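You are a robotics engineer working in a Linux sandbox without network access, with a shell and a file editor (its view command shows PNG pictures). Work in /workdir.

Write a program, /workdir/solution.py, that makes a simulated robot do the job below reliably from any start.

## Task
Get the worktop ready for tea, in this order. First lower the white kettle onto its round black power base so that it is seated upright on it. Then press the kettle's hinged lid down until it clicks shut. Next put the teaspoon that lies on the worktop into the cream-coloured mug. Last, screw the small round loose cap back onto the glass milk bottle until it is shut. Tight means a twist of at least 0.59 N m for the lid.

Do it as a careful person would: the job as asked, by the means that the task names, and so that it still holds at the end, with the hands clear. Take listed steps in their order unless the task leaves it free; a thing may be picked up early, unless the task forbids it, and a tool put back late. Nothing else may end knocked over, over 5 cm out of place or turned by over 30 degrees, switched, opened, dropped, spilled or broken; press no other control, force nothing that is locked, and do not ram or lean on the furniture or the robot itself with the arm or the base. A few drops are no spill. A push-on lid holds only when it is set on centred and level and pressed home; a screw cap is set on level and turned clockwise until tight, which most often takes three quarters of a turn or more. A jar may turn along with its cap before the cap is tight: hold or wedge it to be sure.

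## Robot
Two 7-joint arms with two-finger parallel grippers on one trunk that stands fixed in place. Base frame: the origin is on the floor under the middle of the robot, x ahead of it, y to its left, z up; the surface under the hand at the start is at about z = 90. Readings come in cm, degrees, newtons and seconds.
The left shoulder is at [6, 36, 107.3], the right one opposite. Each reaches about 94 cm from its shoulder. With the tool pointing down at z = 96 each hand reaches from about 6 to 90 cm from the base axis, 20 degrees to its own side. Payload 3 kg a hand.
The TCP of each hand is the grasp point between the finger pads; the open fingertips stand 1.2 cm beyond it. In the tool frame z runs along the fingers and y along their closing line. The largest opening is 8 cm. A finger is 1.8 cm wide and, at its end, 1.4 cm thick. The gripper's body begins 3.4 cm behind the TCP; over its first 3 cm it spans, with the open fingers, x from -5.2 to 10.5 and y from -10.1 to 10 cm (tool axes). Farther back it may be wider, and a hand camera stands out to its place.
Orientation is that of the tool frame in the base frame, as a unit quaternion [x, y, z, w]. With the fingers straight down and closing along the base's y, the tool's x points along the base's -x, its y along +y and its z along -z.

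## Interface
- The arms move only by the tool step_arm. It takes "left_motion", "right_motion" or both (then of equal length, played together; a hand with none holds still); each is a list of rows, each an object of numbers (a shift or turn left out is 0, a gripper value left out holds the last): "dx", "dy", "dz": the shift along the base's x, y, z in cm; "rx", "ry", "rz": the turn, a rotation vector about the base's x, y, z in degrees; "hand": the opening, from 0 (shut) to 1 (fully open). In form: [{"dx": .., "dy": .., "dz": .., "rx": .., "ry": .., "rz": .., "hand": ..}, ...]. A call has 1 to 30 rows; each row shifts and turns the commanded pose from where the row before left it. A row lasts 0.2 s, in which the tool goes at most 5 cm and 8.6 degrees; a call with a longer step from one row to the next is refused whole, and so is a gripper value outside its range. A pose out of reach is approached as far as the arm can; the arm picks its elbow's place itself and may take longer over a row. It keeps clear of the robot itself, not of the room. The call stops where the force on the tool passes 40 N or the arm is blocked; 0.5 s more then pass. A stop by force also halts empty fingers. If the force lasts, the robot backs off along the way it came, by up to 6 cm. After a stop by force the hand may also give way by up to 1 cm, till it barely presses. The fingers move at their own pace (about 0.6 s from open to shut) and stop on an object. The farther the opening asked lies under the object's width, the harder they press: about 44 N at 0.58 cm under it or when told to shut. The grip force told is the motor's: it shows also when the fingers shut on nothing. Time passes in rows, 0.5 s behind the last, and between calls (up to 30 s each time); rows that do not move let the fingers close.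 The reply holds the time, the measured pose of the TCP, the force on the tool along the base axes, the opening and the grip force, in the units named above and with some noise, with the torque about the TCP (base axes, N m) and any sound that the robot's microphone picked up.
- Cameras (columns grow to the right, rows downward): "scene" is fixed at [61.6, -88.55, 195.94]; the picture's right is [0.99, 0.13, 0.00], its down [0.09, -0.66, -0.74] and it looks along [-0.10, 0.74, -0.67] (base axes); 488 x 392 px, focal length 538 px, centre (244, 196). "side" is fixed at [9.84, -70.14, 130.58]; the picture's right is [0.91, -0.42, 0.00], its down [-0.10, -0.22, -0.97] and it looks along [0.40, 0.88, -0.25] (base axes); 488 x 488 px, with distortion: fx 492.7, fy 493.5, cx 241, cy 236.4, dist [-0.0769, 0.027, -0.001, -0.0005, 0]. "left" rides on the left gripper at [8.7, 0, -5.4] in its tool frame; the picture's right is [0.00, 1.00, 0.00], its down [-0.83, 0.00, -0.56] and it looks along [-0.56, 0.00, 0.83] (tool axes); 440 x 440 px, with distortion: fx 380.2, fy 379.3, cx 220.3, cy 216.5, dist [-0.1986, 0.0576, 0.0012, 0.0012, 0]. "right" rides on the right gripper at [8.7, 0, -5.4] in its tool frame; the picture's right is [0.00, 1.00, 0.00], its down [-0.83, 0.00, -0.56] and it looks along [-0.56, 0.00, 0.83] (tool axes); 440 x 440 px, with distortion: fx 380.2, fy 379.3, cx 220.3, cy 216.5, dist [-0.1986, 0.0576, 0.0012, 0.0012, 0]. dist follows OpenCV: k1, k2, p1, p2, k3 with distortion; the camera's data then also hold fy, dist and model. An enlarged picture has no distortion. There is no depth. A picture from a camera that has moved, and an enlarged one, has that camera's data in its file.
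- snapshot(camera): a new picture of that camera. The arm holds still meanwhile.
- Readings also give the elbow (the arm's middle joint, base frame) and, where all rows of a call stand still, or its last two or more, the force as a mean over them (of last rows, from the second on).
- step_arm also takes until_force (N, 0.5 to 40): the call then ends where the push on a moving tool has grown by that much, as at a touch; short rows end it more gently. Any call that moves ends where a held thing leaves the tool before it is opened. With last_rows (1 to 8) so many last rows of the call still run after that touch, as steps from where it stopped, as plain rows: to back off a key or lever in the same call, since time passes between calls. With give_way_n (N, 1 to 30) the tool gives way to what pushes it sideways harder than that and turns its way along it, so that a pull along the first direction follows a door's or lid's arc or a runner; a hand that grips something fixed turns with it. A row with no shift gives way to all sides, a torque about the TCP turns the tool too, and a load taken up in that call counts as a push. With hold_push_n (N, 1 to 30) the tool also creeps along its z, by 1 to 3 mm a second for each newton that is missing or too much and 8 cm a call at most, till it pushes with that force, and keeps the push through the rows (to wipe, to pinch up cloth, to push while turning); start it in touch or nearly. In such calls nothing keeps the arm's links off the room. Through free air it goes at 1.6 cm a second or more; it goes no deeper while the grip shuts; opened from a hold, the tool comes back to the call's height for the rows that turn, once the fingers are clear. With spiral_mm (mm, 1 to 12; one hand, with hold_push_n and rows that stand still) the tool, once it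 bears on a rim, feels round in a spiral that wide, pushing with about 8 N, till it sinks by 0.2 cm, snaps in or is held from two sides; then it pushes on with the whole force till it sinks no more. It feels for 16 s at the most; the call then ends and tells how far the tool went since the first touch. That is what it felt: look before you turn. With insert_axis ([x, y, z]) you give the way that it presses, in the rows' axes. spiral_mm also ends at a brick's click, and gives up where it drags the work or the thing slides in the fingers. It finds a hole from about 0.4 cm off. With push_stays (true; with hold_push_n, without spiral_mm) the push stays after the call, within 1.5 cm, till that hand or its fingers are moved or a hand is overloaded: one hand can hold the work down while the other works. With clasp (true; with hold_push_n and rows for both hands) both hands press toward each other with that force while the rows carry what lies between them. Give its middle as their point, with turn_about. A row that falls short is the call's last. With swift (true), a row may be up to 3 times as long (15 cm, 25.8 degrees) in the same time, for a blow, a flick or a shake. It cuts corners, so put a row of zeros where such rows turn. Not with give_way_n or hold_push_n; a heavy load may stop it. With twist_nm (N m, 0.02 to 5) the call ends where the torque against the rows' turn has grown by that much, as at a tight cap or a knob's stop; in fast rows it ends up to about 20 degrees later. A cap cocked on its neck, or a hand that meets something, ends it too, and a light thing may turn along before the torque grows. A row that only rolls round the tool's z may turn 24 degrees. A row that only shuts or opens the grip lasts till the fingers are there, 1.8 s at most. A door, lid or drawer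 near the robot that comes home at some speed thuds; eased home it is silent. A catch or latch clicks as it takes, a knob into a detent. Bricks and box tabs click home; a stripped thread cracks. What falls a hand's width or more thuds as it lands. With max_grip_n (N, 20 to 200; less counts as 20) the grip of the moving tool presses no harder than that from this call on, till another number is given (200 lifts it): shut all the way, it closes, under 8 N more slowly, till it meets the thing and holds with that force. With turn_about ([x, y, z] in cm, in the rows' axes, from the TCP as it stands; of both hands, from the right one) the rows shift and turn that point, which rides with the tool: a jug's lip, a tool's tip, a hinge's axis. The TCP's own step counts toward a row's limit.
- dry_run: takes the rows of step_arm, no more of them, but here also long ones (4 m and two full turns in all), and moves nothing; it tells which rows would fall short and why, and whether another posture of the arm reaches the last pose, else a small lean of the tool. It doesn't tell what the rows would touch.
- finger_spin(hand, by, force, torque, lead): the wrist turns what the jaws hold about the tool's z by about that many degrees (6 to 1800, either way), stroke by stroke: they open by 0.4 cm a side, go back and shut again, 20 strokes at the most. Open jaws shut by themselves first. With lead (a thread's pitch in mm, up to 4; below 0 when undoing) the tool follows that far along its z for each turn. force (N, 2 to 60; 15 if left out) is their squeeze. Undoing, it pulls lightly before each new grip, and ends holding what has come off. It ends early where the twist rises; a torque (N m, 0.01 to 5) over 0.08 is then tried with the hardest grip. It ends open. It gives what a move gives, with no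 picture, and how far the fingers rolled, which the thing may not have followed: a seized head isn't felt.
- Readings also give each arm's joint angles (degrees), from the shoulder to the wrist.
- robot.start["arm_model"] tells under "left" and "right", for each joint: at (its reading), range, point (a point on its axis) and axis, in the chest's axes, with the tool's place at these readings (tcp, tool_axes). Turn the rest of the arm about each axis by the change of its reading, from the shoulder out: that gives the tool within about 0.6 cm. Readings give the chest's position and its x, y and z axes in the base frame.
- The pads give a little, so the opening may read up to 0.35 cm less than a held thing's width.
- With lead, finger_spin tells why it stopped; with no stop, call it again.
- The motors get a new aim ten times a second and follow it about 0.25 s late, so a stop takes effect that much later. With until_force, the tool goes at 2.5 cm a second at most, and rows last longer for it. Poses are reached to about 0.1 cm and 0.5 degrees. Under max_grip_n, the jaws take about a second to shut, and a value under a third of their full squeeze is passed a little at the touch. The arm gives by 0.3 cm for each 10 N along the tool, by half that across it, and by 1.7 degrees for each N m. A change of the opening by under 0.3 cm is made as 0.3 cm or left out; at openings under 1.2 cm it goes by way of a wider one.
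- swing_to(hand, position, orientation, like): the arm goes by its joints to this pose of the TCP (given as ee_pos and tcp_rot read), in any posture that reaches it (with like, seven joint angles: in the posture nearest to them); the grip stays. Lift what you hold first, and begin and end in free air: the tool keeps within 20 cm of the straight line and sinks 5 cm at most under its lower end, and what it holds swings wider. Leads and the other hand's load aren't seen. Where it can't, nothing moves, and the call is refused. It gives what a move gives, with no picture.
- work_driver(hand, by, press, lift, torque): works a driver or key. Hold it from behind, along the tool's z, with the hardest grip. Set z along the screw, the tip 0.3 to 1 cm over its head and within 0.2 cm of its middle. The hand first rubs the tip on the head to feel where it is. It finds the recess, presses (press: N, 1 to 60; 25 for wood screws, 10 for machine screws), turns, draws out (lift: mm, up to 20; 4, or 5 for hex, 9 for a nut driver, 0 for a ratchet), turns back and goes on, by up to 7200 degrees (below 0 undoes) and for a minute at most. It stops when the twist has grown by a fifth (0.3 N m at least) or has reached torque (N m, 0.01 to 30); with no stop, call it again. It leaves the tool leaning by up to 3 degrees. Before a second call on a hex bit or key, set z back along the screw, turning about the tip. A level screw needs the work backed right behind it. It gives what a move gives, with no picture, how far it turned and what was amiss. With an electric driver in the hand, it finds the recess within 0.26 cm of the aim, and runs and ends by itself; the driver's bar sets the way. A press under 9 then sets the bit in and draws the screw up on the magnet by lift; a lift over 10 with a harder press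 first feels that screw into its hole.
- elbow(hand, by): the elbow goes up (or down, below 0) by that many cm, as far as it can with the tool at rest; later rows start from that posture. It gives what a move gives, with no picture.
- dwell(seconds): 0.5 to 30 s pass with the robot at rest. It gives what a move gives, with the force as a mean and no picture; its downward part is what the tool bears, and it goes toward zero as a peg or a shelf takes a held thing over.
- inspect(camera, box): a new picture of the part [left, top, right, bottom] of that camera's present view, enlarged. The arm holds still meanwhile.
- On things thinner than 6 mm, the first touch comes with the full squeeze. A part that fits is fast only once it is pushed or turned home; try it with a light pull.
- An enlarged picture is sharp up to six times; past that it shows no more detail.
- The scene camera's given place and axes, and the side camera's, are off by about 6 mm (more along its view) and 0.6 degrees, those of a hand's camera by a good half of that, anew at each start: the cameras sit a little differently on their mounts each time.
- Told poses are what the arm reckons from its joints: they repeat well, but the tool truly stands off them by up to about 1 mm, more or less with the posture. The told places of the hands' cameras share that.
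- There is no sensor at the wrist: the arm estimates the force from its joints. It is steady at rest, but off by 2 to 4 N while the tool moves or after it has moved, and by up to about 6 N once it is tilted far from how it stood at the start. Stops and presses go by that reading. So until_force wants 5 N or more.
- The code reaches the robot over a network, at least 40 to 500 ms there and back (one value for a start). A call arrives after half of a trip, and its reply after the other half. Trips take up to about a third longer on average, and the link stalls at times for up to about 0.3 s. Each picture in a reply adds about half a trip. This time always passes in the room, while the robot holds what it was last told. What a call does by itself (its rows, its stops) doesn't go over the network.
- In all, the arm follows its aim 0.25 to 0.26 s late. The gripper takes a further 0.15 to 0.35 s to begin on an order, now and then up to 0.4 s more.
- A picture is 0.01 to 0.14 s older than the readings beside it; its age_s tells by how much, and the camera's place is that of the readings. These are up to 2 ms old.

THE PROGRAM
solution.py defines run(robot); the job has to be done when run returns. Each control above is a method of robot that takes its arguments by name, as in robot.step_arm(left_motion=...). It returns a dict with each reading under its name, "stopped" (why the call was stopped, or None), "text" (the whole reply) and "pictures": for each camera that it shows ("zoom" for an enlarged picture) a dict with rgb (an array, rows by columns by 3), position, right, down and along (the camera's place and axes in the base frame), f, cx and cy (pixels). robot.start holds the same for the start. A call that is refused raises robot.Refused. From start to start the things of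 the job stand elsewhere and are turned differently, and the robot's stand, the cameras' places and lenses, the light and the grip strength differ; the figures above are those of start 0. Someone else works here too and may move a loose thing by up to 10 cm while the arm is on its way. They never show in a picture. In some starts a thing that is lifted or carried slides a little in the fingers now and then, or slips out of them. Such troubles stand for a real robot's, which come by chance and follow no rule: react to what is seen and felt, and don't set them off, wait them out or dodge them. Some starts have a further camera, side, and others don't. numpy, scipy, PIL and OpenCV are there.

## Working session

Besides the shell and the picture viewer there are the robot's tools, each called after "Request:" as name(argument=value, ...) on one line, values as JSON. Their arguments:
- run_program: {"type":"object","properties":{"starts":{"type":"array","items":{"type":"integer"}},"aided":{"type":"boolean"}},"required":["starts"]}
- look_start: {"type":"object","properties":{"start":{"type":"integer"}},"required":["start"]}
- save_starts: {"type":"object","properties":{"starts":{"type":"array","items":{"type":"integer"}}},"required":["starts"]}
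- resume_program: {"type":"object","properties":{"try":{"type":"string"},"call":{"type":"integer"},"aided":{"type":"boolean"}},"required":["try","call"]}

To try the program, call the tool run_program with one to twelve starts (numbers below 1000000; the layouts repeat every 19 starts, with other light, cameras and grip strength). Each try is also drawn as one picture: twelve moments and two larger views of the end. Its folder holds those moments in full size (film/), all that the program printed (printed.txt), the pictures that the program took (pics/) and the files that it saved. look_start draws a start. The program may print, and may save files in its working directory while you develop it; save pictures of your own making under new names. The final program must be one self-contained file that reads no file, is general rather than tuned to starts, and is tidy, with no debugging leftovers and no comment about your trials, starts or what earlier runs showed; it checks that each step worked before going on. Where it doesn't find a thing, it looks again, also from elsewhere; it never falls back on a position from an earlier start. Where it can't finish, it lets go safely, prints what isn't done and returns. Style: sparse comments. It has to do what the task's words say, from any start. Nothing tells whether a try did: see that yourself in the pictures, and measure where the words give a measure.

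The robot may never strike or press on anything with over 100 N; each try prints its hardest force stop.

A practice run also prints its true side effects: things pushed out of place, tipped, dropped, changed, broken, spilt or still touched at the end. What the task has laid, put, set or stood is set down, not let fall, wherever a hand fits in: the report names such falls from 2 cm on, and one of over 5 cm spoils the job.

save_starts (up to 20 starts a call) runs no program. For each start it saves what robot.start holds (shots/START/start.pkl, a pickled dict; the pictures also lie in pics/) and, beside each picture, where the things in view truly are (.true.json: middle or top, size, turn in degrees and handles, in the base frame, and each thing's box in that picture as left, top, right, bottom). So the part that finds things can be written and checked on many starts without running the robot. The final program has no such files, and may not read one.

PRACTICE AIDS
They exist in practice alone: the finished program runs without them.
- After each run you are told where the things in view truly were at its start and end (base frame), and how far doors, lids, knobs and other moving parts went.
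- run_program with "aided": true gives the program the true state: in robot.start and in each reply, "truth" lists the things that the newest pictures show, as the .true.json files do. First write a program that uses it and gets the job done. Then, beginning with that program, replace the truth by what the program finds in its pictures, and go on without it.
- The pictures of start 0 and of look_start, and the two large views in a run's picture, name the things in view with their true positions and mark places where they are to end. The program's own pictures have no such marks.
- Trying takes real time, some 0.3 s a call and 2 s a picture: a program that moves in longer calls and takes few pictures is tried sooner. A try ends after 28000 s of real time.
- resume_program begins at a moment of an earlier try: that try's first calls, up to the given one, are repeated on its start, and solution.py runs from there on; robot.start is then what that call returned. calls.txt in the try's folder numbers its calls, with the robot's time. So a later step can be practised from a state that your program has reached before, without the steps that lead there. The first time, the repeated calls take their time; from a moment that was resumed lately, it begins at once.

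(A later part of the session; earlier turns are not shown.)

```bash
cd /workdir && ls && wc -l src/* && cat tools/build.sh && ls runs 2>/dev/null | tail -5
```

```text
exp
extra
old
pics
runs
shots
solution.py
src
start0
tools
viz
   161 src/a_head.py
   272 src/b_arm.py
   104 src/c_rig.py
   131 src/d_picture.py
   162 src/e_things.py
   224 src/f_find.py
   148 src/g_kitchen.py
   261 src/h_carry.py
   506 src/i_job.py
  1969 total
#!/bin/bash
# build.sh final | dev | truth
cd /workdir; cat src/*.py > solution.py
if [ "$1" != final ]; then cat tools/devtail.py >> solution.py; echo "OVERRIDE = $([ "$1" = truth ] && echo True || echo False)" >> solution.py; fi
[ -n "$2" ] && cat $2 >> solution.py
python3 -c "import ast;ast.parse(open('solution.py').read())" && wc -l solution.py
052_start101
052_start103
052_start104
052_start106
052_start109
```

```bash
cd /workdir && cat src/i_job.py
```

```text
# ---------------------------------------------------------------- the job

SEAT, CAP_REST, CAP_HOLD, TIGHT = 1.7, 18.4, 1.35, 0.59
SPOON_OPENING, SPOON_WIDTHS = 3.0, (0.08, 1.4)
CAP_OPENING, CAP_WIDTHS = 5.6, (4.0, 4.6)
MUG_ROOM = Solid(cylinders=[*KINDS["mug"].solid.cylinders, (0, 0, 4.8, 0, 6)], balls=KINDS["mug"].solid.balls)
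CAPPING_ROOM = Solid(cylinders=[*KINDS["bottle"].solid.cylinders,
                                (0, 0, 5, 18.8, 23), (0, 0, 12, 22.5, 34), (0, 0, 8, 34, 60)])
Capping = namedtuple("Capping", "holder grasp plan move score")


class Upturned(Trouble):
    """The cap lies on its back."""


def spoon_grips(along, lean, skew=0, roll=180):
    """Tool poses in the spoon's frame, with the fingertips just over the worktop."""
    height = 0.1 + 1.2 * np.cos(np.radians(lean)) + 0.9 * np.abs(np.sin(np.radians(lean)))
    return tool_pose(xyz(along, 0, height), skew, lean, roll)


class Tea(Porter):
    """The steps of the job; each may be begun anew after trouble."""
    cord_is_taut = False
    cap_turned = None  # by how much, once it has been set on the bottle

    # ------------------------------------------------------------ kettle

    def entries(self, n):
        """Offsets from the base's middle at which the kettle can come down clear of a cord that crosses it."""
        if "cord" not in self.at:
            return np.zeros((n, 3))
        offsets = draw(2.5, 12, (3000, 1)) * heading(draw(0, 360, 3000))
        cord = level(self.kinds["cord"].solid.balls)
        return np.resize(offsets[spacing(offsets, cord).min(1) > 9.3], (n, 3))

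    def seatings(self, hand, stands, n=3000):
        """Ways of carrying the kettle onto its base; stands(yaws) gives where it starts for each final yaw."""
        seat, grasp = place(self.at["base"]) + SEAT * UP, by_handle(1500)
        ends = upright(seat, yaw_of(self.room) + 180 + draw(-110, 110, 1500))[:, None]
        tools = (ends @ grasp.poses[:, None])[:, 0]
        plans = self.space(hand, "kettle", opening=grasp.opening).sift(
            chain(backed(tools, 8), (tools, 2)), Task(self.kinds["kettle"].solid, ends))
        if not plans:
            raise Trouble("the kettle's base is out of reach")
        index = RNG.choice([plan.index for plan in plans], n)
        yaws = yaw_of(ends[index, 0])
        starts = stands(yaws)
        swing, entries = either_way(yaws - yaw_of(starts)), self.entries(n)
        track, merit = self.tracks("kettle", starts, seat, swing, entries), -0.004 * np.abs(swing) - norm(entries)
        return self.carries(hand, "kettle", grasp._replace(poses=grasp.poses[index]), track, merit)

    def turnings(self, hand, n=1500):
        """Ways of turning the kettle on the worktop so that it can then be carried by its handle."""
        kettle = self.at["kettle"]

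        def free(poses):
            return (self.room_around("kettle", poses) > 2.5) & (self.inset(poses) > 9)

        def stands(yaws):
            shifts = level(RNG.normal(0, 7, (4, len(yaws), 3)))
            poses = upright(place(kettle) + shifts, yaws + RNG.normal(0, 50, len(yaws)))
            return poses[np.argmax([free(row) for row in poses], 0), np.arange(len(yaws))]

        onward = list(itertools.islice((plan for plan in self.seatings(hand, stands) if free(plan.track[0])), 30))
        if not onward:
            return []
        goals = np.resize([plan.track[0] for plan in onward], (n, 4, 4))
        swing = either_way(yaw_of(goals) - yaw_of(kettle))
        track = self.tracks("kettle", kettle, place(goals), swing)
        merit = np.resize([plan.score for plan in onward], n) - 0.008 * np.abs(swing)
        return (self.carries(hand, "kettle", by_handle(n), track, merit)
                or self.carries(hand, "kettle", by_rim(n), track, merit))

    def feel_for_seat(self, load, entry, seat):
        """Lowers the kettle onto its base; where it bears early, it makes sure that the rim beside is higher still."""
        rig, hand = self.rig, load.hand

        def probe(pose):
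            rig.move(hand, np.array([lifted(load.pose(), 1.2), lifted(pose, 2.0)]) @ load.held, 0.5, ease=1)
            return self.set_down(hand, "kettle", pose @ load.held)

        height = self.set_down(hand, "kettle", entry @ load.held)
        if "cord" in self.at:
            sweep = np.array([entry, shifted(seat, 0.6 * unit(place(seat) - place(entry)))])
            rig.move(hand, lifted(sweep, height + 0.4) @ load.held, 0.3)
            load.take(lifted(seat, height + 0.4)[None])
            height = self.set_down(hand, "kettle", seat @ load.held)
        if 0.15 < height < ASKEW and not self.cord_is_taut:
            if probe(shifted(seat, 3 * unit(level(rig.arms[hand].shoulder - place(seat))))) < height + 0.18:
                raise Trouble("the base's recess is not to be felt")
            height = probe(seat)
        if not -0.8 < height < ASKEW + 0.6 * self.cord_is_taut:
            raise Trouble("the kettle does not meet its base")
        rig.move(hand, lifted(rig.pose(hand), -0.15))

    def locate_base(self):
        """Finds the base anew. A cord over one side is noted, to be swept off; one right across it has no slack."""
        self.locate("base")
        cord = level(cord_over(self.sights["base"][-1], self.at["base"], self.room) - place(self.at["base"]))
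        ends = max(itertools.combinations(cord, 2), key=lambda pair: norm(pair[0] - pair[1]), default=None)
        self.cord_is_taut = len(cord) > 20 and bool(norm(np.mean(ends, 0)) < 2.8)
        if len(cord) > 2 and not self.cord_is_taut:
            solid = Solid(balls=[(x, y, z, 0.6) for x, y, _ in cord for z in (3, 4.7)])
            self.kinds["cord"] = Kind(solid, outline=None, keys=(), marks=(), turns=False)
            self.note("cord", frame(place(self.at["base"])))

    def locate_kettle(self):
        if self.rig.clicks:
            self.kinds["kettle"] = kettle_kind(0)
        self.locate("kettle")

    def seat_kettle(self):
        self.at.pop("cord", None)
        self.survey()
        self.locate_kettle()
        if "base" not in self.stowed:
            self.locate_base()
        hand = self.hands_for(place(self.at["base"]))[0]
        plans = self.seatings(hand, lambda _: self.at["kettle"])
        if not plans:
            self.carry(hand, "kettle", self.turnings(hand))
            self.locate_kettle()
            plans = self.seatings(hand, lambda _: self.at["kettle"])
        self.carry(hand, "kettle", plans, self.feel_for_seat)
        self.at.pop("cord", None)
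        self.stowed |= {"kettle", "base"}
        self.locate_kettle()
        if norm(level(place(self.at["kettle"]) - place(self.at["base"]))) > (3 if self.cord_is_taut else 1.5):
            raise Trouble("the kettle is not seated on its base")

    # ------------------------------------------------------------ lid

    def finger_ways(self, hand, tips, spread, lid_angle, merit=0.0):
        """Paths that take the shut fingers' tips through rows of points in the kettle's frame; with their plans."""
        n = len(tips)
        axes = tool_pose((0, 0, 0), 180 + draw(-spread, spread, n), draw(15, 78, n), draw(0, 360, n))[:, None, :3, :3]
        paths = self.at["kettle"] @ backed(frame(tips, axes), 1.0)
        task = Task(kettle_kind(lid_angle).solid, self.at["kettle"])
        return paths, self.space(hand, "kettle", opening=0).sift(paths, task, merit, 1200, thrift=0.02)

    def lid_pushes(self, hand):
        return self.finger_ways(hand, np.tile(polyline([(13, 0, 28.6), (4, 0, 28.6)], 3), (800, 1, 1)), 100, 55)

    def lid_presses(self, hand, n=1500):
        """Presses on the knob or, where that is out of reach, on the lid beside it."""
        spots = xyz(draw(-3, 2.5, n), RNG.choice([-3.6, 3.6], n), 20.4)
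        spots[::3] = apply(lid_frame(0), KNOB)
        return self.finger_ways(hand, spots[:, None] + xyz(0, 0, [5, 2.5, 0]), 180, 0, spots[:, 2] - 0.3 * spots[:, 0])

    def shut_lid(self):
        rig, hand, shut = self.rig, self.hands_for(place(self.at["kettle"]))[0], kettle_kind(0)
        rig.grip(hand, 0)
        if self.kinds["kettle"] is KINDS["kettle"]:
            paths, plans = self.lid_pushes(hand)
            path = paths[self.reach(hand, plans).index]
            rig.glide(hand, path, 0.5, until_force=7)
            rig.move(hand, path[0])
            if marked([self.look_at("kettle", 24)], shut.marks, self.at["kettle"], self.room) < 0.5:
                raise Trouble("the kettle's lid is still up")
            self.kinds["kettle"] = shut
        paths, plans = self.lid_presses(hand)
        path = paths[self.reach(hand, plans).index]
        pressed = rig.glide(hand, lifted(path[-1], -1), 0.3, until_force=7 if rig.clicks else 20)
        rig.move(hand, path[0])
        if not pressed:
            raise Trouble("the kettle's lid is not to be felt")

    # ------------------------------------------------------------ spoon

    def spoon_picks(self, hand, spoons, grips, merit=0.0):
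        paths = chain(lifted(spoons @ grips, 11), (spoons @ grips, 3))
        task = Task(KINDS["spoon"].solid, spoons[..., None, :, :])
        return self.space(hand, "spoon", opening=SPOON_OPENING).sift(paths, task, merit)

    def spoon_drops(self, hand, held, posture=None, n=200):
        """Paths that stand the spoon in the mug, bowl first, and then leave it; with their plans."""
        azimuth = draw(0, 360, n)
        tips = frame(place(self.at["mug"]) + 1.2 * heading(azimuth) + 0.6 * UP,
                     turn(UP, azimuth) @ turn(LEFT, draw(70, 82, n)))
        tools = tips @ frame(-SPOON_TIP) @ held
        paths = chain(lifted(tools, 12), (tools, 4), (lifted(backed(tools, 4), 5), 2))
        space = self.space(hand, "spoon", "mug", opening=SPOON_OPENING, posture=posture)
        return paths, space.sift(paths, Task(MUG_ROOM, self.at["mug"]), thrift=0.015)

    def plan_spoon(self, n=600):
        """The hand, its grasp and its plans for picking the spoon up so that it can go into the mug."""
        along, lean = draw(-5, -3, n), draw(0, 45, n)
        grasp = Grasp(spoon_grips(along, lean), SPOON_OPENING, SPOON_WIDTHS)
        merit, options = -0.03 * np.abs(lean - 25) - 0.4 * np.abs(along + 3.6), []
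        self.park(*HANDS)
        for hand in HANDS:
            for pick in self.spoon_picks(hand, self.at["spoon"], grasp.poses, merit)[:40:4]:
                drops = self.spoon_drops(hand, grasp.poses[pick.index], pick.posture)[1]
                options += [(pick.score + drop.score, hand, pick) for drop in drops[:1]]
        options.sort(key=lambda option: -option[0])
        return options and (options[0][1], grasp, [pick for _, hand, pick in options if hand == options[0][1]])

    def free_spoon(self, n=3000):
        """Lays a hemmed-in spoon where it can be gripped well."""
        spots, along, skew = self.open_spots("spoon"), draw(-6, 2, n), draw(-45, 45, n)
        plans = [plan for hand in HANDS for plan in self.spoon_picks(hand, spots, spoon_grips(-3.6, 25))[:30]]
        grasp = Grasp(spoon_grips(along, draw(-55, 55, n), skew, RNG.choice([0, 180], n)), SPOON_OPENING, SPOON_WIDTHS)
        self.shift("spoon", grasp, -0.04 * np.abs(skew) - 0.1 * np.abs(along), spots[[plan.index for plan in plans]])

    def see_spoon(self, hand, held):
        """The tool's pose in the frame of the spoon that it holds, or None if the spoon's bowl does not show."""
        rig = self.rig
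        held, score = spoon_in_hand(rig.snapshot(hand), rig.pose(hand), held, rig.opening(hand) < 0.35)
        return held if score > 0.17 else None

    def aim_spoon(self, hand, grasp, held):
        """Brings the spoon over the mug; gives the path that takes it in, and how it sits in the fingers."""
        for _ in range(4):
            paths, plans = self.spoon_drops(hand, held)
            path = paths[self.bring(hand, "spoon", held, plans).index]
            self.check_hold(hand, "spoon", grasp)
            planned, held = apply(path[4] @ inv(held), SPOON_TIP), self.see_spoon(hand, held)
            if held is None:
                break
            miss = planned - apply(path[4] @ inv(held), SPOON_TIP)
            if norm(miss) < 0.9:
                return shifted(path, miss), held
        raise Trouble("the spoon does not sit well in the fingers")

    def insert_spoon(self):
        rig = self.rig
        self.locate("spoon")
        choice = self.plan_spoon()
        if not choice:
            self.free_spoon()
            choice = self.plan_spoon()
        if not choice:
            raise Trouble("there is no way to get the spoon into the mug")
        hand, grasp, picks = choice
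        with self.holding(hand, "spoon", grasp, picks) as held:
            path, held = self.aim_spoon(hand, grasp, held)
            rig.move(hand, np.array([path[0], lifted(path[4], 1.5)]), 1.0, until_force=6)
            if self.see_spoon(hand, held) is not None:
                raise Trouble("the spoon's bowl still shows, so it is not in the mug")
            if self.set_down(hand, "spoon", path[4]) < -0.9:
                raise Trouble("the mug's bottom is not to be felt")
            rig.grip(hand, SPOON_OPENING)
            rig.move(hand, path[5:], 1.0, ease=2)

    def put_spoon(self):
        self.at.pop("spoon", None)
        self.survey()
        self.locate("mug")
        if "spoon" in self.at:
            self.kinds["mug"] = KINDS["mug"]
            self.insert_spoon()
        self.kinds["mug"] = mug_kind(True)
        signs = (spoon_in_mug(self.look_at("mug", distance), self.at["mug"]) - 0.2 for distance in (24, 20, 28))
        if not any(total > 0.18 for total in itertools.accumulate(signs)):
            raise Trouble("the spoon is not in the mug")
        self.stowed.add("spoon")

    # ------------------------------------------------------------ bottle

    def body_grips(self, hand, stands, merit):
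        """Tool poses at which a hand holds the bottle's body at each of the stands, with their plans."""
        n = len(stands)
        tools = backed(tool_pose(place(lifted(stands, draw(5, 7.5, n))), draw(0, 360, n), draw(82, 91, n), 180), 0.6)
        space, task = self.space(hand, "bottle", opening=8), Task(CAPPING_ROOM, stands[:, None])
        return tools, space.sift(chain(backed(tools, 9), (tools, 3)), task, merit, 1500)

    def cap_picks(self, hand, stand, **setting):
        grasp = Grasp(tool_pose(CAP_HOLD * UP, np.arange(0, 360, 10.0)), 6.5, CAP_WIDTHS)
        tools = self.at["cap"] @ grasp.poses
        bottle = (stand, KINDS["bottle"].solid)
        space = self.space(hand, "cap", "bottle", opening=grasp.opening, extra=[bottle], **setting)
        return grasp, space.sift(chain(lifted(tools, 10), (tools, 3)), self.task("cap"), thrift=0.015)

    def twists(self, hand, stand, **setting):
        """Sweeps by which a hand can turn the cap clockwise after it has come down on the bottle, with their plans."""
        sweeps, rolls = (grid.ravel() for grid in np.meshgrid([310, 260, 160], np.arange(0, 360, 10.0)))
        heights = CAP_REST + CAP_HOLD + np.r_[5, 2.5, np.zeros(17)]
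        turned = np.outer(sweeps, np.r_[0, 0, np.linspace(0, 1, 17)])
        paths = tool_pose(place(stand) + heights[:, None] * UP, rolls[:, None] - turned)
        space = self.space(hand, "bottle", "cap", opening=CAP_OPENING, **setting)
        return sweeps, space.sift(paths, merit=0.01 * sweeps, thrift=0.01)

    def bottle_moves(self, goal, leeway=0.0, n=500):
        """The hand and its plans for carrying the bottle to a point, or within some leeway of it."""
        misses = draw(0, leeway, n)
        goals = goal + misses[:, None] * heading(draw(0, 360, n))
        for hand in self.hands_for((place(self.at["bottle"]) + goal) / 2):
            track = self.tracks("bottle", self.at["bottle"], goals, np.zeros(n))
            plans = self.carries(hand, "bottle", by_neck(n), track, -misses)
            if plans:
                break
        return hand, plans

    def cappings(self, n=1200):
        """Ways to cap the bottle: the hand that holds it, its grasp and plan, and how the bottle gets there."""
        bottle = self.at["bottle"]
        stands = upright(apply(self.room, xyz(draw(6 - DEPTH, -44, n), draw(-100, -20, n), 0)), yaw_of(bottle))
        stands = np.concatenate([stands[self.room_around("bottle", stands) > 3], np.tile(bottle, (80, 1, 1))])
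        if "cap" in self.at:
            stands = stands[norm(place(stands) - place(self.at["cap"])) > 13]
        way, options = norm(place(stands) - place(bottle)), []
        for holder in HANDS:
            tools, plans = self.body_grips(holder, stands, 3.0 * (way < 0.1) - 0.03 * way)
            best = {plan.index: plan for plan in plans[::-1]}
            options += [(holder, plan, tools[plan.index]) for plan in best.values()]
        for holder, plan, tool in sorted(options, key=lambda option: -option[1].score)[:60]:
            stand, capper = stands[plan.index], partner(holder)
            beside = self.rig.arms[holder].solve(tool[None], plan.posture[None])[0][0]
            picks = twists = self.twists(capper, stand, beside=beside)[1]
            if twists and "cap" in self.at:
                picks = self.cap_picks(capper, stand, beside=beside, posture=twists[0].posture)[1]
            move = self.bottle_moves(place(stand)) if picks and way[plan.index] > 0.1 else None
            if picks and (not move or move[1]):
                score = plan.score + twists[0].score + picks[0].score + (move[1][0].score if move else 5)
                yield Capping(holder, Grasp(inv(stand) @ tool, 8, (6.5, 7.6)), plan, move, score)

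    def screw(self, hand, sweep):
        """Turns the cap in strokes until the wrist feels it tight; tells the greatest twist that it took."""
        rig, twists = self.rig, []

        def strain(readings):
            return max(readings) - min(np.median(twists[:8]), 0.2) if readings else 0.0

        for _ in range(6):
            turned = strained = 0
            while turned < sweep and strained < 40 and strain(twists) < TIGHT + 0.25:
                easy = strain(twists[-3:]) < 0.3
                step = min(15 if easy else 5, sweep - turned)
                rig.roll(hand, -step, 5 if easy else 2.5, **({"hold_push_n": 6} if easy else {}))
                turned, strained = turned + step, strained + step * (not easy)
                twists.append(rig.twist(hand))
            if self.cap_turned + turned < 160:
                rig.roll(hand, turned, 5)
                raise Trouble("the cap sits cocked on the neck")
            self.cap_turned += turned
            if strain(twists) > TIGHT + 0.15:
                break
            rig.grip(hand, CAP_OPENING)
            rig.roll(hand, turned, 8)
            rig.grip(hand, 0)
        return strain(twists)

    def cap_is_held(self, picture, cap):
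        """Whether a picture shows the cap level at its pose in the fingers, or a little lower."""
        return max(likeness([picture], KINDS["cap"], lifted(cap, -sunk), []) for sunk in np.arange(0, 0.9, 0.1)) > 0.18

    def screw_cap_on(self, hand):
        """Picks the cap up, sets it on the bottle and screws it down; tells the twist that it took."""
        rig, plans = self.rig, self.twists(hand, self.at["bottle"])[1]
        if not plans:
            raise Trouble("there is no way to turn the cap")
        grasp, plans = self.cap_picks(hand, self.at["bottle"], posture=plans[0].posture)
        with self.holding(hand, "cap", grasp, plans) as held:
            picture = rig.snapshot(hand)
            cap = fit([picture], KINDS["cap"], rig.pose(hand) @ inv(held), [])
            if cap_streaks(picture, cap) > 0.105:
                raise Upturned("the cap lies upside down")
            held = inv(cap) @ rig.pose(hand)
            sweeps, plans = self.twists(hand, self.at["bottle"])
            sweep = sweeps[self.bring(hand, "cap", held, plans).index]
            picture, cap = rig.snapshot(hand), rig.pose(hand) @ inv(held)
            if not (self.has_hold(hand, grasp) and self.cap_is_held(picture, cap)):
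                raise Trouble("the cap does not sit well in the fingers")
            tool = shifted(rig.pose(hand), place(self.confirm("bottle", picture)) + CAP_REST * UP - place(cap))
            self.cap_turned = 0
            rig.move(hand, np.array([lifted(tool, 4), lifted(tool, 2)]), 1.0, until_force=6)
            height = self.set_down(hand, "cap", tool)
            if not -0.6 < height < 1.0:
                raise Trouble("the cap does not meet the bottle's mouth")
            if height > 0.2:
                rig.grip(hand, 5.0)
                rig.move(hand, tool, 0.3, until_force=6)
                rig.grip(hand, 0)
            twist = self.screw(hand, sweep)
            rig.grip(hand, CAP_OPENING)
            self.rise(hand)
        return twist

    def tighten_cap(self, hand):
        """Screws down a cap that is already on the bottle; tells the twist that it took."""
        self.rig.grip(hand, CAP_OPENING)
        sweeps, plans = self.twists(hand, self.at["bottle"])
        sweep = sweeps[self.reach(hand, plans).index]
        grasp = Grasp(inv(self.at["bottle"]) @ lifted(self.rig.pose(hand), -5.8), CAP_OPENING, CAP_WIDTHS)
        with self.gripping(hand, "bottle", grasp):
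            return self.screw(hand, sweep)

    def takings(self, hand, tool, beside=None):
        """Tool poses at which a hand can take the cap out of the other's fingers, from across; with their plans."""
        tools = tool @ frame((2 * CAP_HOLD - 1.2) * UP, turn(AHEAD, 180) @ turn(UP, [-90, 90]))
        space = self.space(hand, opening=CAP_OPENING, beside=beside)
        return tools, space.sift(chain(backed(tools, 10), (backed(tools, 5), 2)), tries=100, need=1)

    def offers(self, hand, n=1500):
        """Plans for holding the cap out to the other hand, low over the worktop."""
        spots = apply(self.room, xyz(draw(10 - DEPTH, -35, n), draw(-80, -20, n), draw(14, 34, n)))
        tools = tool_pose(spots, draw(0, 360, n), draw(55, 125, n), draw(0, 360, n))
        plans = self.space(hand).sift(chain(tools, (backed(tools, 8), 2)), merit=-0.1 * spots[:, 2], tries=n, need=2)
        return list(itertools.islice(
            (plan for plan in plans if self.takings(partner(hand), tools[plan.index], plan.posture)[1]), 5))

    def turn_cap_over(self, giver):
        """Passes the cap to the other hand, which lays it down the other way up."""
        rig, taker, spots = self.rig, partner(giver), self.open_spots("cap")
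        self.park(*HANDS)
        grasp, picks = self.cap_picks(giver, self.at["bottle"])
        ends = spots @ grasp.poses[0]
        lays = self.space(taker, "cap", opening=grasp.opening).sift(
            chain(lifted(ends, 10), (ends, 3)), Task(KINDS["cap"].solid, spots[:, None]))
        if not lays:
            raise Trouble("there is no place to lay the cap")
        with self.holding(giver, "cap", grasp, picks) as held:
            self.bring(giver, "cap", held, self.offers(giver))
            self.check_hold(giver, "cap", grasp)
            rig.grip(taker, CAP_OPENING)
            tools, plans = self.takings(taker, rig.pose(giver))
            tool = tools[self.reach(taker, plans).index]
            if not rig.glide(taker, tool, 0.5, until_force=8):
                rig.grip(taker, 0)
            yielder = giver if self.has_hold(taker, grasp) else taker
            rig.grip(yielder, CAP_OPENING)
            rig.glide(yielder, backed(rig.pose(yielder), 8))
            self.check_hold(taker, "cap", grasp)
        self.park(giver)
        lay = self.bring(taker, "cap", grasp.poses[0], lays)
        rig.glide(taker, lifted(ends[lay.index], 1), until_force=8)
        self.set_down(taker, "cap", ends[lay.index])
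        rig.grip(taker, grasp.opening)
        self.rise(taker)
        self.note("cap", spots[lay.index])

    def free_cap(self, n=3000):
        lean = draw(0, 45, n)
        grips = tool_pose(place(spoon_grips(0, lean)), draw(0, 360, n), lean, RNG.choice([0, 180], n))
        self.shift("cap", Grasp(grips, CAP_OPENING, CAP_WIDTHS), -0.02 * lean, self.open_spots("cap"))

    def cap_bottle(self):
        rig = self.rig
        self.survey()
        if "cap" in self.at or self.cap_turned is None:
            self.cap_turned = None
            self.locate("cap")
        self.locate("bottle")
        self.park(*HANDS)
        cappings = list(itertools.islice(self.cappings(), 8))
        if not cappings:
            if "cap" in self.at:
                self.free_cap()
            raise Trouble("there is no place where the bottle can be capped")
        holder, grasp, plan, move, _ = max(cappings, key=lambda capping: capping.score)
        if move:
            self.carry(move[0], "bottle", move[1])
            self.park(partner(holder))
        rig.grip(holder, grasp.opening)
        self.reach(holder, [plan])
        try:
            with self.gripping(holder, "bottle", grasp):
                twist = (self.screw_cap_on if "cap" in self.at else self.tighten_cap)(partner(holder))
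        except Upturned:
            self.turn_cap_over(partner(holder))
            raise
        self.kinds["bottle"] = bottle_kind(True)
        self.stowed.add("cap")
        if twist < TIGHT + 0.05:
            raise Trouble("the cap is not tight")

    def return_bottle(self):
        """Puts the bottle back where it was taken from, if it had to be moved."""
        if "bottle" in self.origins:
            self.survey()
            self.locate("bottle")
            home = place(self.origins["bottle"])
            if norm(place(self.at["bottle"]) - home) > 3:
                self.park(*HANDS)
                hand, plans = self.bottle_moves(home, 2.5)
                self.carry(hand, "bottle", plans)
                self.locate("bottle")
            if norm(place(self.at["bottle"]) - home) > 3.5:
                raise Trouble("the bottle is not back in its place")

    def stand_clear(self):
        self.park(*HANDS)


def achieved(step, attempts=8):
    for _ in range(attempts):
        try:
            step()
            return True
        except Trouble as trouble:
            print(f"{step.__name__}: {trouble}")
    return False


def run(robot):
    tea = Tea(Rig(robot))
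    job = {"seat the kettle on its base": tea.seat_kettle, "shut the kettle's lid": tea.shut_lid,
           "put the teaspoon into the mug": tea.put_spoon, "screw the cap onto the bottle": tea.cap_bottle}
    tidying = {"put the bottle back": tea.return_bottle, "take the hands clear": tea.stand_clear}
    undone = list(itertools.dropwhile(lambda words: achieved(job[words]), job))
    undone += [words for words, step in tidying.items() if not achieved(step)]
    undone += ["get the cord out from under the kettle"] * tea.cord_is_taut
    print("Not done: " + "; ".join(undone) if undone else "All done.")
```

```bash
cd /workdir && cat src/a_head.py src/b_arm.py
```

```text
"""Tea things: seat the kettle, shut its lid, put the teaspoon in the mug, cap the milk bottle.

Lengths are in cm, angles in degrees, forces in N. Poses are 4 x 4 matrices in the robot's base
frame, and most helpers take whole batches of them.
"""
import itertools
from collections import namedtuple
from contextlib import contextmanager, suppress

import cv2
import numpy as np
from numpy.linalg import inv
from scipy import ndimage
from scipy.spatial import KDTree
from scipy.spatial.transform import Rotation

TOP = 90.0
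AHEAD, LEFT, UP = np.eye(3)
HANDS = ("left", "right")
RNG = np.random.default_rng(1)


class Trouble(Exception):
    """A step did not go as planned."""


# ---------------------------------------------------------------- geometry

def norm(v):
    return np.sqrt(np.einsum("...i,...i", v, v))


def unit(v):
    v = np.asarray(v, float)
    return v / np.maximum(norm(v), 1e-9)[..., None]


def xyz(x, y, z):
    return np.stack(np.broadcast_arrays(x, y, z), -1).astype(float)


def heading(angle):
    return xyz(np.cos(np.radians(angle)), np.sin(np.radians(angle)), 0)


def bearing(v):
    return np.degrees(np.arctan2(v[..., 1], v[..., 0]))


def wrap(angle):
    return (angle + 180.0) % 360.0 - 180.0


def level(v, z=0.0):
    return xyz(v[..., 0], v[..., 1], z)


def spin(vector):
    """Rotation matrix of a rotation vector."""
    angle = np.radians(norm(vector))[..., None, None]
    cross = np.cross(np.eye(3), unit(vector)[..., None, :])
    return np.eye(3) + np.sin(angle) * cross + (1 - np.cos(angle)) * (cross @ cross)


def turn(axis, angle):
    return spin(np.asarray(angle, float)[..., None] * axis)


def turn_between(a, b):
    """Rotation vector that takes the orientation of pose a to that of pose b."""
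    m = b[..., :3, :3] @ np.swapaxes(a[..., :3, :3], -1, -2)
    sine = xyz(m[..., 2, 1] - m[..., 1, 2], m[..., 0, 2] - m[..., 2, 0], m[..., 1, 0] - m[..., 0, 1])
    return unit(sine) * np.degrees(np.arctan2(norm(sine), np.einsum("...ii", m) - 1))[..., None]


def frame(position=(0, 0, 0), axes=np.eye(3)):
    T = np.zeros(np.broadcast_shapes(np.shape(position)[:-1], axes.shape[:-2]) + (4, 4))
    T[..., :3, :3], T[..., :3, 3], T[..., 3, 3] = axes, position, 1
    return T


def upright(position, yaw=0.0):
    return frame(position, turn(UP, yaw))


def place(T):
    return T[..., :3, 3]


def yaw_of(T):
    return bearing(T[..., :3, 0])


def apply(T, points):
    """Points (..., n, 3) or one point, taken out of the frames T."""
    points = np.asarray(points, float)
    moved = points @ np.swapaxes(T[..., :3, :3], -1, -2)
    return moved + (place(T) if points.ndim == 1 else place(T)[..., None, :])


def shifted(T, by):
    return frame(place(T) + by, T[..., :3, :3])


def lifted(T, height):
    return shifted(T, xyz(0, 0, height))


def backed(T, distance):
    return shifted(T, -np.asarray(distance)[..., None] * T[..., :3, 2])


def tool_pose(position, azimuth, lean=0.0, roll=0.0):
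    """Fingers lean from straight down toward the azimuth; at roll 0 the camera is on the underside."""
    return frame(position, turn(UP, azimuth) @ turn(LEFT, 180 - np.asarray(lean)) @ turn(UP, roll))


def blend(a, b, count):
    """Poses (..., count, 4, 4) on the straight way from a, which is left out, to b."""
    part = np.arange(1, count + 1)[:, None] / count
    return frame(place(a)[..., None, :] + part * (place(b) - place(a))[..., None, :],
                 spin(part * turn_between(a, b)[..., None, :]) @ a[..., None, :3, :3])


def chain(first, *legs):
    """A path from the first pose through legs (pose, count of steps)."""
    parts = [first[..., None, :, :]]
    for goal, count in legs:
        parts.append(blend(parts[-1][..., -1, :, :], goal, count))
    batch = np.broadcast_shapes(*(part.shape[:-3] for part in parts))
    return np.concatenate([np.broadcast_to(part, batch + part.shape[-3:]) for part in parts], -3)


def resample(path, step, angle, ease=0):
    """Poses along a path, at most step and angle apart, with some slower ones at either end."""
    shifts, turns = np.diff(place(path), axis=0), turn_between(path[:-1], path[1:])
    marks = np.r_[0, np.cumsum(np.maximum(norm(shifts) / step, norm(turns) / angle) + 1e-6)]
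    rows = np.arange(int(np.ceil(marks[-1])) + ease)
    speed = np.minimum(np.minimum(rows + 1, len(rows) - rows), ease + 1)
    at = np.interp(np.cumsum(speed) / speed.sum() * marks[-1], marks, np.arange(len(marks)))
    leg = np.minimum(at.astype(int), len(shifts) - 1)
    part = (at - leg)[:, None]
    return frame(place(path)[leg] + part * shifts[leg], spin(part * turns[leg]) @ path[leg, :3, :3])


def spacing(a, b):
    """Distances between all points of a and all points of b."""
    square = (a * a).sum(-1)[..., None] + (b * b).sum(-1)[..., None, :] - 2 * a @ np.swapaxes(b, -1, -2)
    return np.sqrt(np.maximum(square, 0))


def polyline(corners, step):
    """Evenly spread points along a line through the corners; further columns are interpolated too."""
    corners = np.array(corners, float)
    marks = np.r_[0, np.cumsum(norm(np.diff(corners[:, :3], axis=0)))]
    at = np.linspace(0, marks[-1], int(marks[-1] / step) + 2)
    return np.stack([np.interp(at, marks, column) for column in corners.T], -1)


def draw(low, high, count):
    return RNG.uniform(low, high, count)


# ---------------------------------------------------------------- the arms

# Balls (joint, x, y, z, radius) that cover the right arm at zero readings, from its shoulder.
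LINK_BALLS = np.array([
    (1, 0, -7.5, 0, 6.0), (1, 0, -2, -6, 6.5), (1, 0, 0, -14, 6.5), (1, 0, 0, -24, 8.0),
    (2, 0, 7.5, 0, 6.0), (2, 0, 3, 6, 6.5), (2, 0, 0, 13, 6.2), (2, 0, 0, 19, 6.2),
    (3, 1, 1, 25, 6.2), (3, 5, 3.5, 29, 6.0), (3, 8.2, 6, 31.6, 5.8),
    (4, 8.2, -6, 31.6, 5.8), (4, 8.2, 0, 31.6, 5.8), (4, 4, -3.5, 35, 6.0), (4, 0.3, -0.5, 40, 6.2),
    (5, 0, 0.5, 47, 6.2), (5, 0, 5, 52, 4.8), (5, 0, 7.7, 57, 3.8), (5, 0, 8.7, 62.5, 4.0),
    (5, 0, 8.2, 70, 5.2), (5, 0, 3, 70, 5.5),
    (6, 0, -1, 70, 5.2), (6, -8.8, 0, 66, 5.0), (6, -7.5, 0, 71, 5.4), (7, -8.8, 0, 77, 4.8)], float)
# Balls (x, y, z, radius) in the tool frame: hand body, wrist buttons, camera and its mount.
HAND_BALLS = np.array(
    [(0, y, -5.6, 2.2) for y in np.linspace(-8.2, 8.2, 7)]
    + [(0, y, -8.0, 3.0) for y in np.linspace(-7.6, 7.6, 5)]
    + [(0, 6.2, -12.2, 3.0), (0, -6.2, -12.2, 3.0), (9.0, 0, -5.8, 2.0), (6.0, 0, -7.8, 1.4)]
    + [(-4.0, y, z, 1.5) for y in (-1.0, 1.0) for z in (-5.6, -7.6)], float)
LINKS, BODY = len(LINK_BALLS), len(LINK_BALLS) + len(HAND_BALLS)
REST = np.array([0.0, -32.0, 0.0, 105.0, 0.0, 100.0, 0.0])
STRAIGHTEST_ELBOW = 35.0  # nearer to full stretch, a tool pose no longer settles the posture


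def finger_balls(opening):
    """The fingers, and the room that they close through."""
    return np.array([(0, s * (opening / 2 + y), z, r) for s in (-1, 0, 1)
                     for y, z, r in ((0.7, 0.3, 1.0), (1.2, -2.0, 1.4))], float)


class Arm:
    """Kinematics of one arm, for many postures at once."""

    def __init__(self, model, chest, mirrored):
        self.low, self.high = np.array(model["range"], float).T
        self.low[3] = STRAIGHTEST_ELBOW
        self.axes = unit(model["axis"])
        self.points = np.array(model["point"], float) + chest
        self.shoulder = self.points[0].copy()
        tcp = frame(np.array(model["tcp"]) + chest, Rotation.from_matrix(np.array(model["tool_axes"]).T).as_matrix())
        links = self.links(-np.array(model["at"], float)[None])[0]
        self.axes = np.einsum("jab,jb->ja", links[:, :3, :3], self.axes)
        self.points = np.array([apply(T, p) for T, p in zip(links, self.points)])
        self.tcp = links[6] @ tcp
        self.ball_link = LINK_BALLS[:, 0].astype(int) - 1
        self.ball_place = LINK_BALLS[:, 1:4] * [1, -1 if mirrored else 1, 1] + self.shoulder
        stock = RNG.uniform(np.maximum(self.low + 8, -150), np.minimum(self.high - 8, 195), (100000, 7))
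        poses = np.concatenate([self.pose(part) for part in np.split(stock, 20)])
        useful = (np.abs(place(poses)[:, 2] - TOP - 25) < 35) & (place(poses)[:, 0] > -10) & (poses[:, 2, 2] < 0.4)
        self.stock, self.index = stock[useful], KDTree(np.c_[place(poses), 20 * poses[:, :3, 2]][useful])

    def links(self, q):
        K = np.cross(np.eye(3), self.axes[:, None, :])
        twist = frame(-(K @ self.points[..., None])[..., 0], K)
        twist[:, 3, 3] = 0
        a = np.radians(q)[..., None, None]
        T = np.eye(4) + np.sin(a) * twist + (1 - np.cos(a)) * (twist @ twist)
        for j in range(1, 7):
            T[:, j] = T[:, j - 1] @ T[:, j]
        return T

    def pose(self, q):
        return self.links(np.reshape(q, (-1, 7)))[:, 6].reshape(np.shape(q)[:-1] + (4, 4)) @ self.tcp

    def solve(self, goals, q, rounds=30, damping=0.05):
        """Damped least squares from the postures q; gives the postures and which of them arrived."""
        q, busy = np.array(q, float), np.arange(len(q))
        for _ in range(rounds):
            links = self.links(q[busy])
            tool = links[:, 6] @ self.tcp
            miss = np.c_[(place(goals[busy]) - place(tool)) / 30, np.radians(turn_between(tool, goals[busy]))]
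            far = norm(miss) > 1.5e-3
            busy, links, tool, miss = busy[far], links[far], tool[far], miss[far]
            if not len(busy):
                break
            axes = (links[..., :3, :3] @ self.axes[..., None])[..., 0]
            points = (links[..., :3, :3] @ self.points[..., None])[..., 0] + place(links)
            Jt = np.concatenate([np.cross(axes, place(tool)[:, None] - points) / 30, axes], -1)
            miss *= np.minimum(1, 0.6 / norm(miss))[:, None]
            step = Jt @ np.linalg.solve(Jt.transpose(0, 2, 1) @ Jt + damping ** 2 * np.eye(6), miss[..., None])
            q[busy] = np.clip(q[busy] + np.degrees(step[..., 0]), self.low, self.high)
        return q, ~np.isin(np.arange(len(q)), busy)

    def seeds(self, goals):
        """For each goal, one of the stored postures that bring the tool near it."""
        near = self.index.query(np.c_[place(goals), 20 * goals[:, :3, 2]], 12)[1]
        q = self.stock[near[np.arange(len(goals)), RNG.integers(0, 12, len(goals))]]
        poses, middle = self.pose(q), (self.low[6] + self.high[6]) / 2
        roll = bearing((inv(poses) @ goals)[:, :3, 0]) * np.sign(self.axes[6] @ self.tcp[:3, 2])
        q[:, 6] = np.clip(middle + wrap(q[:, 6] + roll - middle), self.low[6], self.high[6])
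        return q

    def slack(self, q):
        return np.minimum(q - self.low, self.high - q).min(-1)

    def balls(self, q, riding):
        """Centres (posture, ball, xyz) and radii of the links' balls, then of those riding on the tool."""
        links = self.links(q)
        own = links[:, self.ball_link]
        centres = (own[..., :3, :3] @ self.ball_place[..., None])[..., 0] + place(own)
        return (np.concatenate([centres, apply(links[:, 6] @ self.tcp, riding[:, :3])], 1),
                np.r_[LINK_BALLS[:, 4], riding[:, 3]])


# ---------------------------------------------------------------- obstacles and path planning

class Solid:
    """Boxes (three ranges), upright cylinders (x, y, radius, low, high) and balls (x, y, z, radius)."""

    def __init__(self, boxes=(), cylinders=(), balls=()):
        self.boxes = np.array(boxes, float).reshape(-1, 3, 2)
        self.cylinders = np.array(cylinders, float).reshape(-1, 5)
        self.balls = np.array(balls, float).reshape(-1, 4)
        hoops = [np.c_[[x, y, z] + (r - 1) * heading(np.arange(0, 360, 25)), np.ones(15)]
                 for x, y, r, low, high in self.cylinders for z in np.arange(low + 1, high, 3.0)]
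        self.shell = np.vstack(hoops + [self.balls])
        corners = np.vstack([self.boxes[..., 0], self.boxes[..., 1], self.shell[:, :3] - self.shell[:, 3:] - 3,
                             self.shell[:, :3] + self.shell[:, 3:] + 3])
        self.bounds = corners.min(0) - 12, corners.max(0) + 12

    def distance(self, points):
        """Distance of points from the surface, negative inside; only near ones are told exactly."""
        result = np.full(points.shape[:-1], 20.0)
        near = ((points > self.bounds[0]) & (points < self.bounds[1])).all(-1)
        points, best = points[near], result[near]
        for box in self.boxes:
            out = np.abs(points - box.mean(1)) - (box[:, 1] - box[:, 0]) / 2
            best = np.minimum(best, norm(np.maximum(out, 0)) + np.minimum(out.max(-1, initial=-99), 0))
        for x, y, radius, low, high in self.cylinders:
            side = np.hypot(points[:, 0] - x, points[:, 1] - y) - radius
            end = np.abs(points[:, 2] - (low + high) / 2) - (high - low) / 2
            best = np.minimum(best, np.hypot(side.clip(0), end.clip(0)) + np.minimum(np.maximum(side, end), 0))
        if len(self.balls):
            best = np.minimum(best, (spacing(points, self.balls[:, :3]) - self.balls[:, 3]).min(-1))
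        result[near] = best
        return result


def distance_to(placed, points):
    """Distance of points from the nearest of some solids, each given as (pose, solid)."""
    return np.min([solid.distance(apply(inv(pose), points)) for pose, solid in placed], 0)


Plan = namedtuple("Plan", "index posture score")
Task = namedtuple("Task", "solid poses")


class Space:
    """The room that one arm and its hand have among the obstacles and over the worktop."""

    def __init__(self, arm, posture, obstacles, worktop, opening):
        self.arm, self.posture, self.obstacles, self.worktop = arm, posture, obstacles, worktop
        self.riding, self.pits = np.vstack([HAND_BALLS, finger_balls(opening)]), []

    def laden(self, balls, pits):
        """Adds a small load, which is not to be taken into the pits."""
        self.riding, self.pits = np.vstack([self.riding, balls]), pits
        return self

    def gaps(self, centres, radii, body, task):
        """Least gap of balls; at a task only the first so many keep off the worktop and its thing.

        Gaps to these two count for more, as their places are known best."""
        least = (distance_to(self.obstacles, centres) - radii).min(-1)
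        if task is not None:
            centres, radii = centres[..., :body, :], radii[:body]
            handled = (task.solid.distance(apply(inv(task.poses), centres)) - radii).min(-1)
            least = np.minimum(least, 2.5 * handled + 0.5)
        return np.minimum(least, 1.5 * (distance_to([self.worktop], centres) - radii).min(-1))

    def clearance(self, q, task=None):
        """Least gap for each posture; the arm's links count with an extra margin."""
        centres, radii = self.arm.balls(q.reshape(-1, 7), self.riding)
        padded = radii + (np.arange(len(radii)) < LINKS)
        least = self.gaps(centres[:, 4:].reshape(q.shape[:-1] + (-1, 3)), padded[4:], BODY - 4, task)
        for near, far, margin in ((slice(0, 8), slice(19, None), 1.5), (slice(8, 19), slice(LINKS, None), -1.0)):
            own = spacing(centres[:, near], centres[:, far]) - radii[near, None] - radii[far]
            least = np.minimum(least, own.min((1, 2)).reshape(least.shape) - margin)
        if self.pits:
            least = np.minimum(least, distance_to(self.pits, centres[:, -1]).reshape(least.shape))
        return least

    def passable(self, paths, task, need=0.4):
        """The numbers of the paths along which the hand alone has room."""
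        index = np.flatnonzero(norm(place(paths) - self.arm.shoulder).max(1) < 100)
        for step in RNG.permutation(paths.shape[1]):
            here = task and Task(task.solid, np.broadcast_to(task.poses, paths.shape)[index, step])
            centres = apply(paths[index, step], self.riding[:, :3])
            index = index[self.gaps(centres, self.riding[:, 3], len(HAND_BALLS), here) > need]
        return index

    def sift(self, paths, task=None, merit=0.0, tries=600, need=0.4, thrift=0.004):
        """Ranks the tool paths (path, step) that the arm can follow, each with a posture to start in.

        A task gives the solid that is handled and its pose at every step. Thrift favours nearby postures."""
        index = self.passable(paths, task, need)
        if not len(index):
            return []
        index = np.resize(RNG.permutation(index), tries)
        q = self.arm.seeds(paths[index, 0])
        q[::4] = self.posture + RNG.normal(0, 12, q[::4].shape)
        q, fine = self.arm.solve(paths[index, 0], q)
        index, track, stride = index[fine], q[fine, None], np.zeros(fine.sum())
        for step in range(1, paths.shape[1]):
            q, fine = self.arm.solve(paths[index, step], track[:, -1], rounds=7, damping=0.02)
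            stride = np.maximum(stride, np.abs(q - track[:, -1]).max(1, initial=0))
            fine &= stride < 28
            index, track, stride = index[fine], np.concatenate([track, q[:, None]], 1)[fine], stride[fine]
        if not len(index):
            return []
        gap = self.clearance(track, task and Task(task.solid, np.broadcast_to(task.poses, paths.shape)[index]))
        slack = self.arm.slack(track).min(1)
        score = (np.minimum(gap.min(1), 3) + 0.3 * np.minimum(gap, 4).mean(1) + 0.12 * np.minimum(slack, 18)
                 - 0.05 * stride + np.broadcast_to(merit, len(paths))[index]
                 - thrift * norm(track[:, 0] - self.posture) - 0.003 * norm(track[:, 0, :5] - REST[:5]))
        fine = (gap.min(1) > need) & (slack > 4)
        return [Plan(index[i], track[i, 0], score[i]) for i in np.argsort(-score) if fine[i]]

    def route(self, goal, margin, rounds=700):
        """Postures that lead to the goal by straight joint moves (bidirectional RRT), or None."""
        start = self.posture
        ends = self.clearance(np.array([start, goal])) - 0.15

        def free(a, b):
            q = np.linspace(a, b, int(np.abs(b - a).max() / 2.0) + 2)
            need = np.minimum(ends[0] + margin * norm(q - start) / 30, ends[1] + margin * norm(q - goal) / 30)
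            return (self.clearance(q) >= np.minimum(need, margin)).all()

        def grow(tree, target):
            nodes, parents = tree
            i = int(np.argmin(norm(np.array(nodes) - target)))
            way = target - nodes[i]
            new = nodes[i] + way * min(1.0, RNG.uniform(15, 70) / max(norm(way), 1e-6))
            if not free(nodes[i], new):
                return None
            nodes.append(new)
            parents.append(i)
            return new

        def branch(tree):
            i, out = len(tree[0]) - 1, []
            while i >= 0:
                out.append(tree[0][i])
                i = tree[1][i]
            return out

        if free(start, goal):
            return [start, goal]
        trees = [([start], [-1]), ([goal], [-1])]
        for k in range(rounds):
            target = start + RNG.uniform() * (goal - start) + RNG.normal(0, 30 + 0.1 * k, 7)
            reached = new = grow(trees[k % 2], np.clip(target, self.arm.low + 4, self.arm.high - 4))
            while reached is not None:
                reached = grow(trees[1 - k % 2], new)
                if reached is not None and norm(reached - new) < 1e-6:
                    return self.shorten(branch(trees[0])[::-1] + branch(trees[1])[1:], free)
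        return None

    @staticmethod
    def shorten(path, free):
        for _ in range(30):
            if len(path) < 3:
                break
            i, j = np.sort(RNG.choice(len(path) - 1, 2, replace=False))
            a, b = (path[k] + RNG.uniform() * (path[k + 1] - path[k]) for k in (i, j))
            if free(a, b):
                path = path[:i + 1] + [a, b] + path[j + 1:]
        out, i = [path[0]], 0
        while i < len(path) - 1:
            i = next(j for j in range(len(path) - 1, i, -1) if j == i + 1 or free(path[i], path[j]))
            out.append(path[i])
        return out
```

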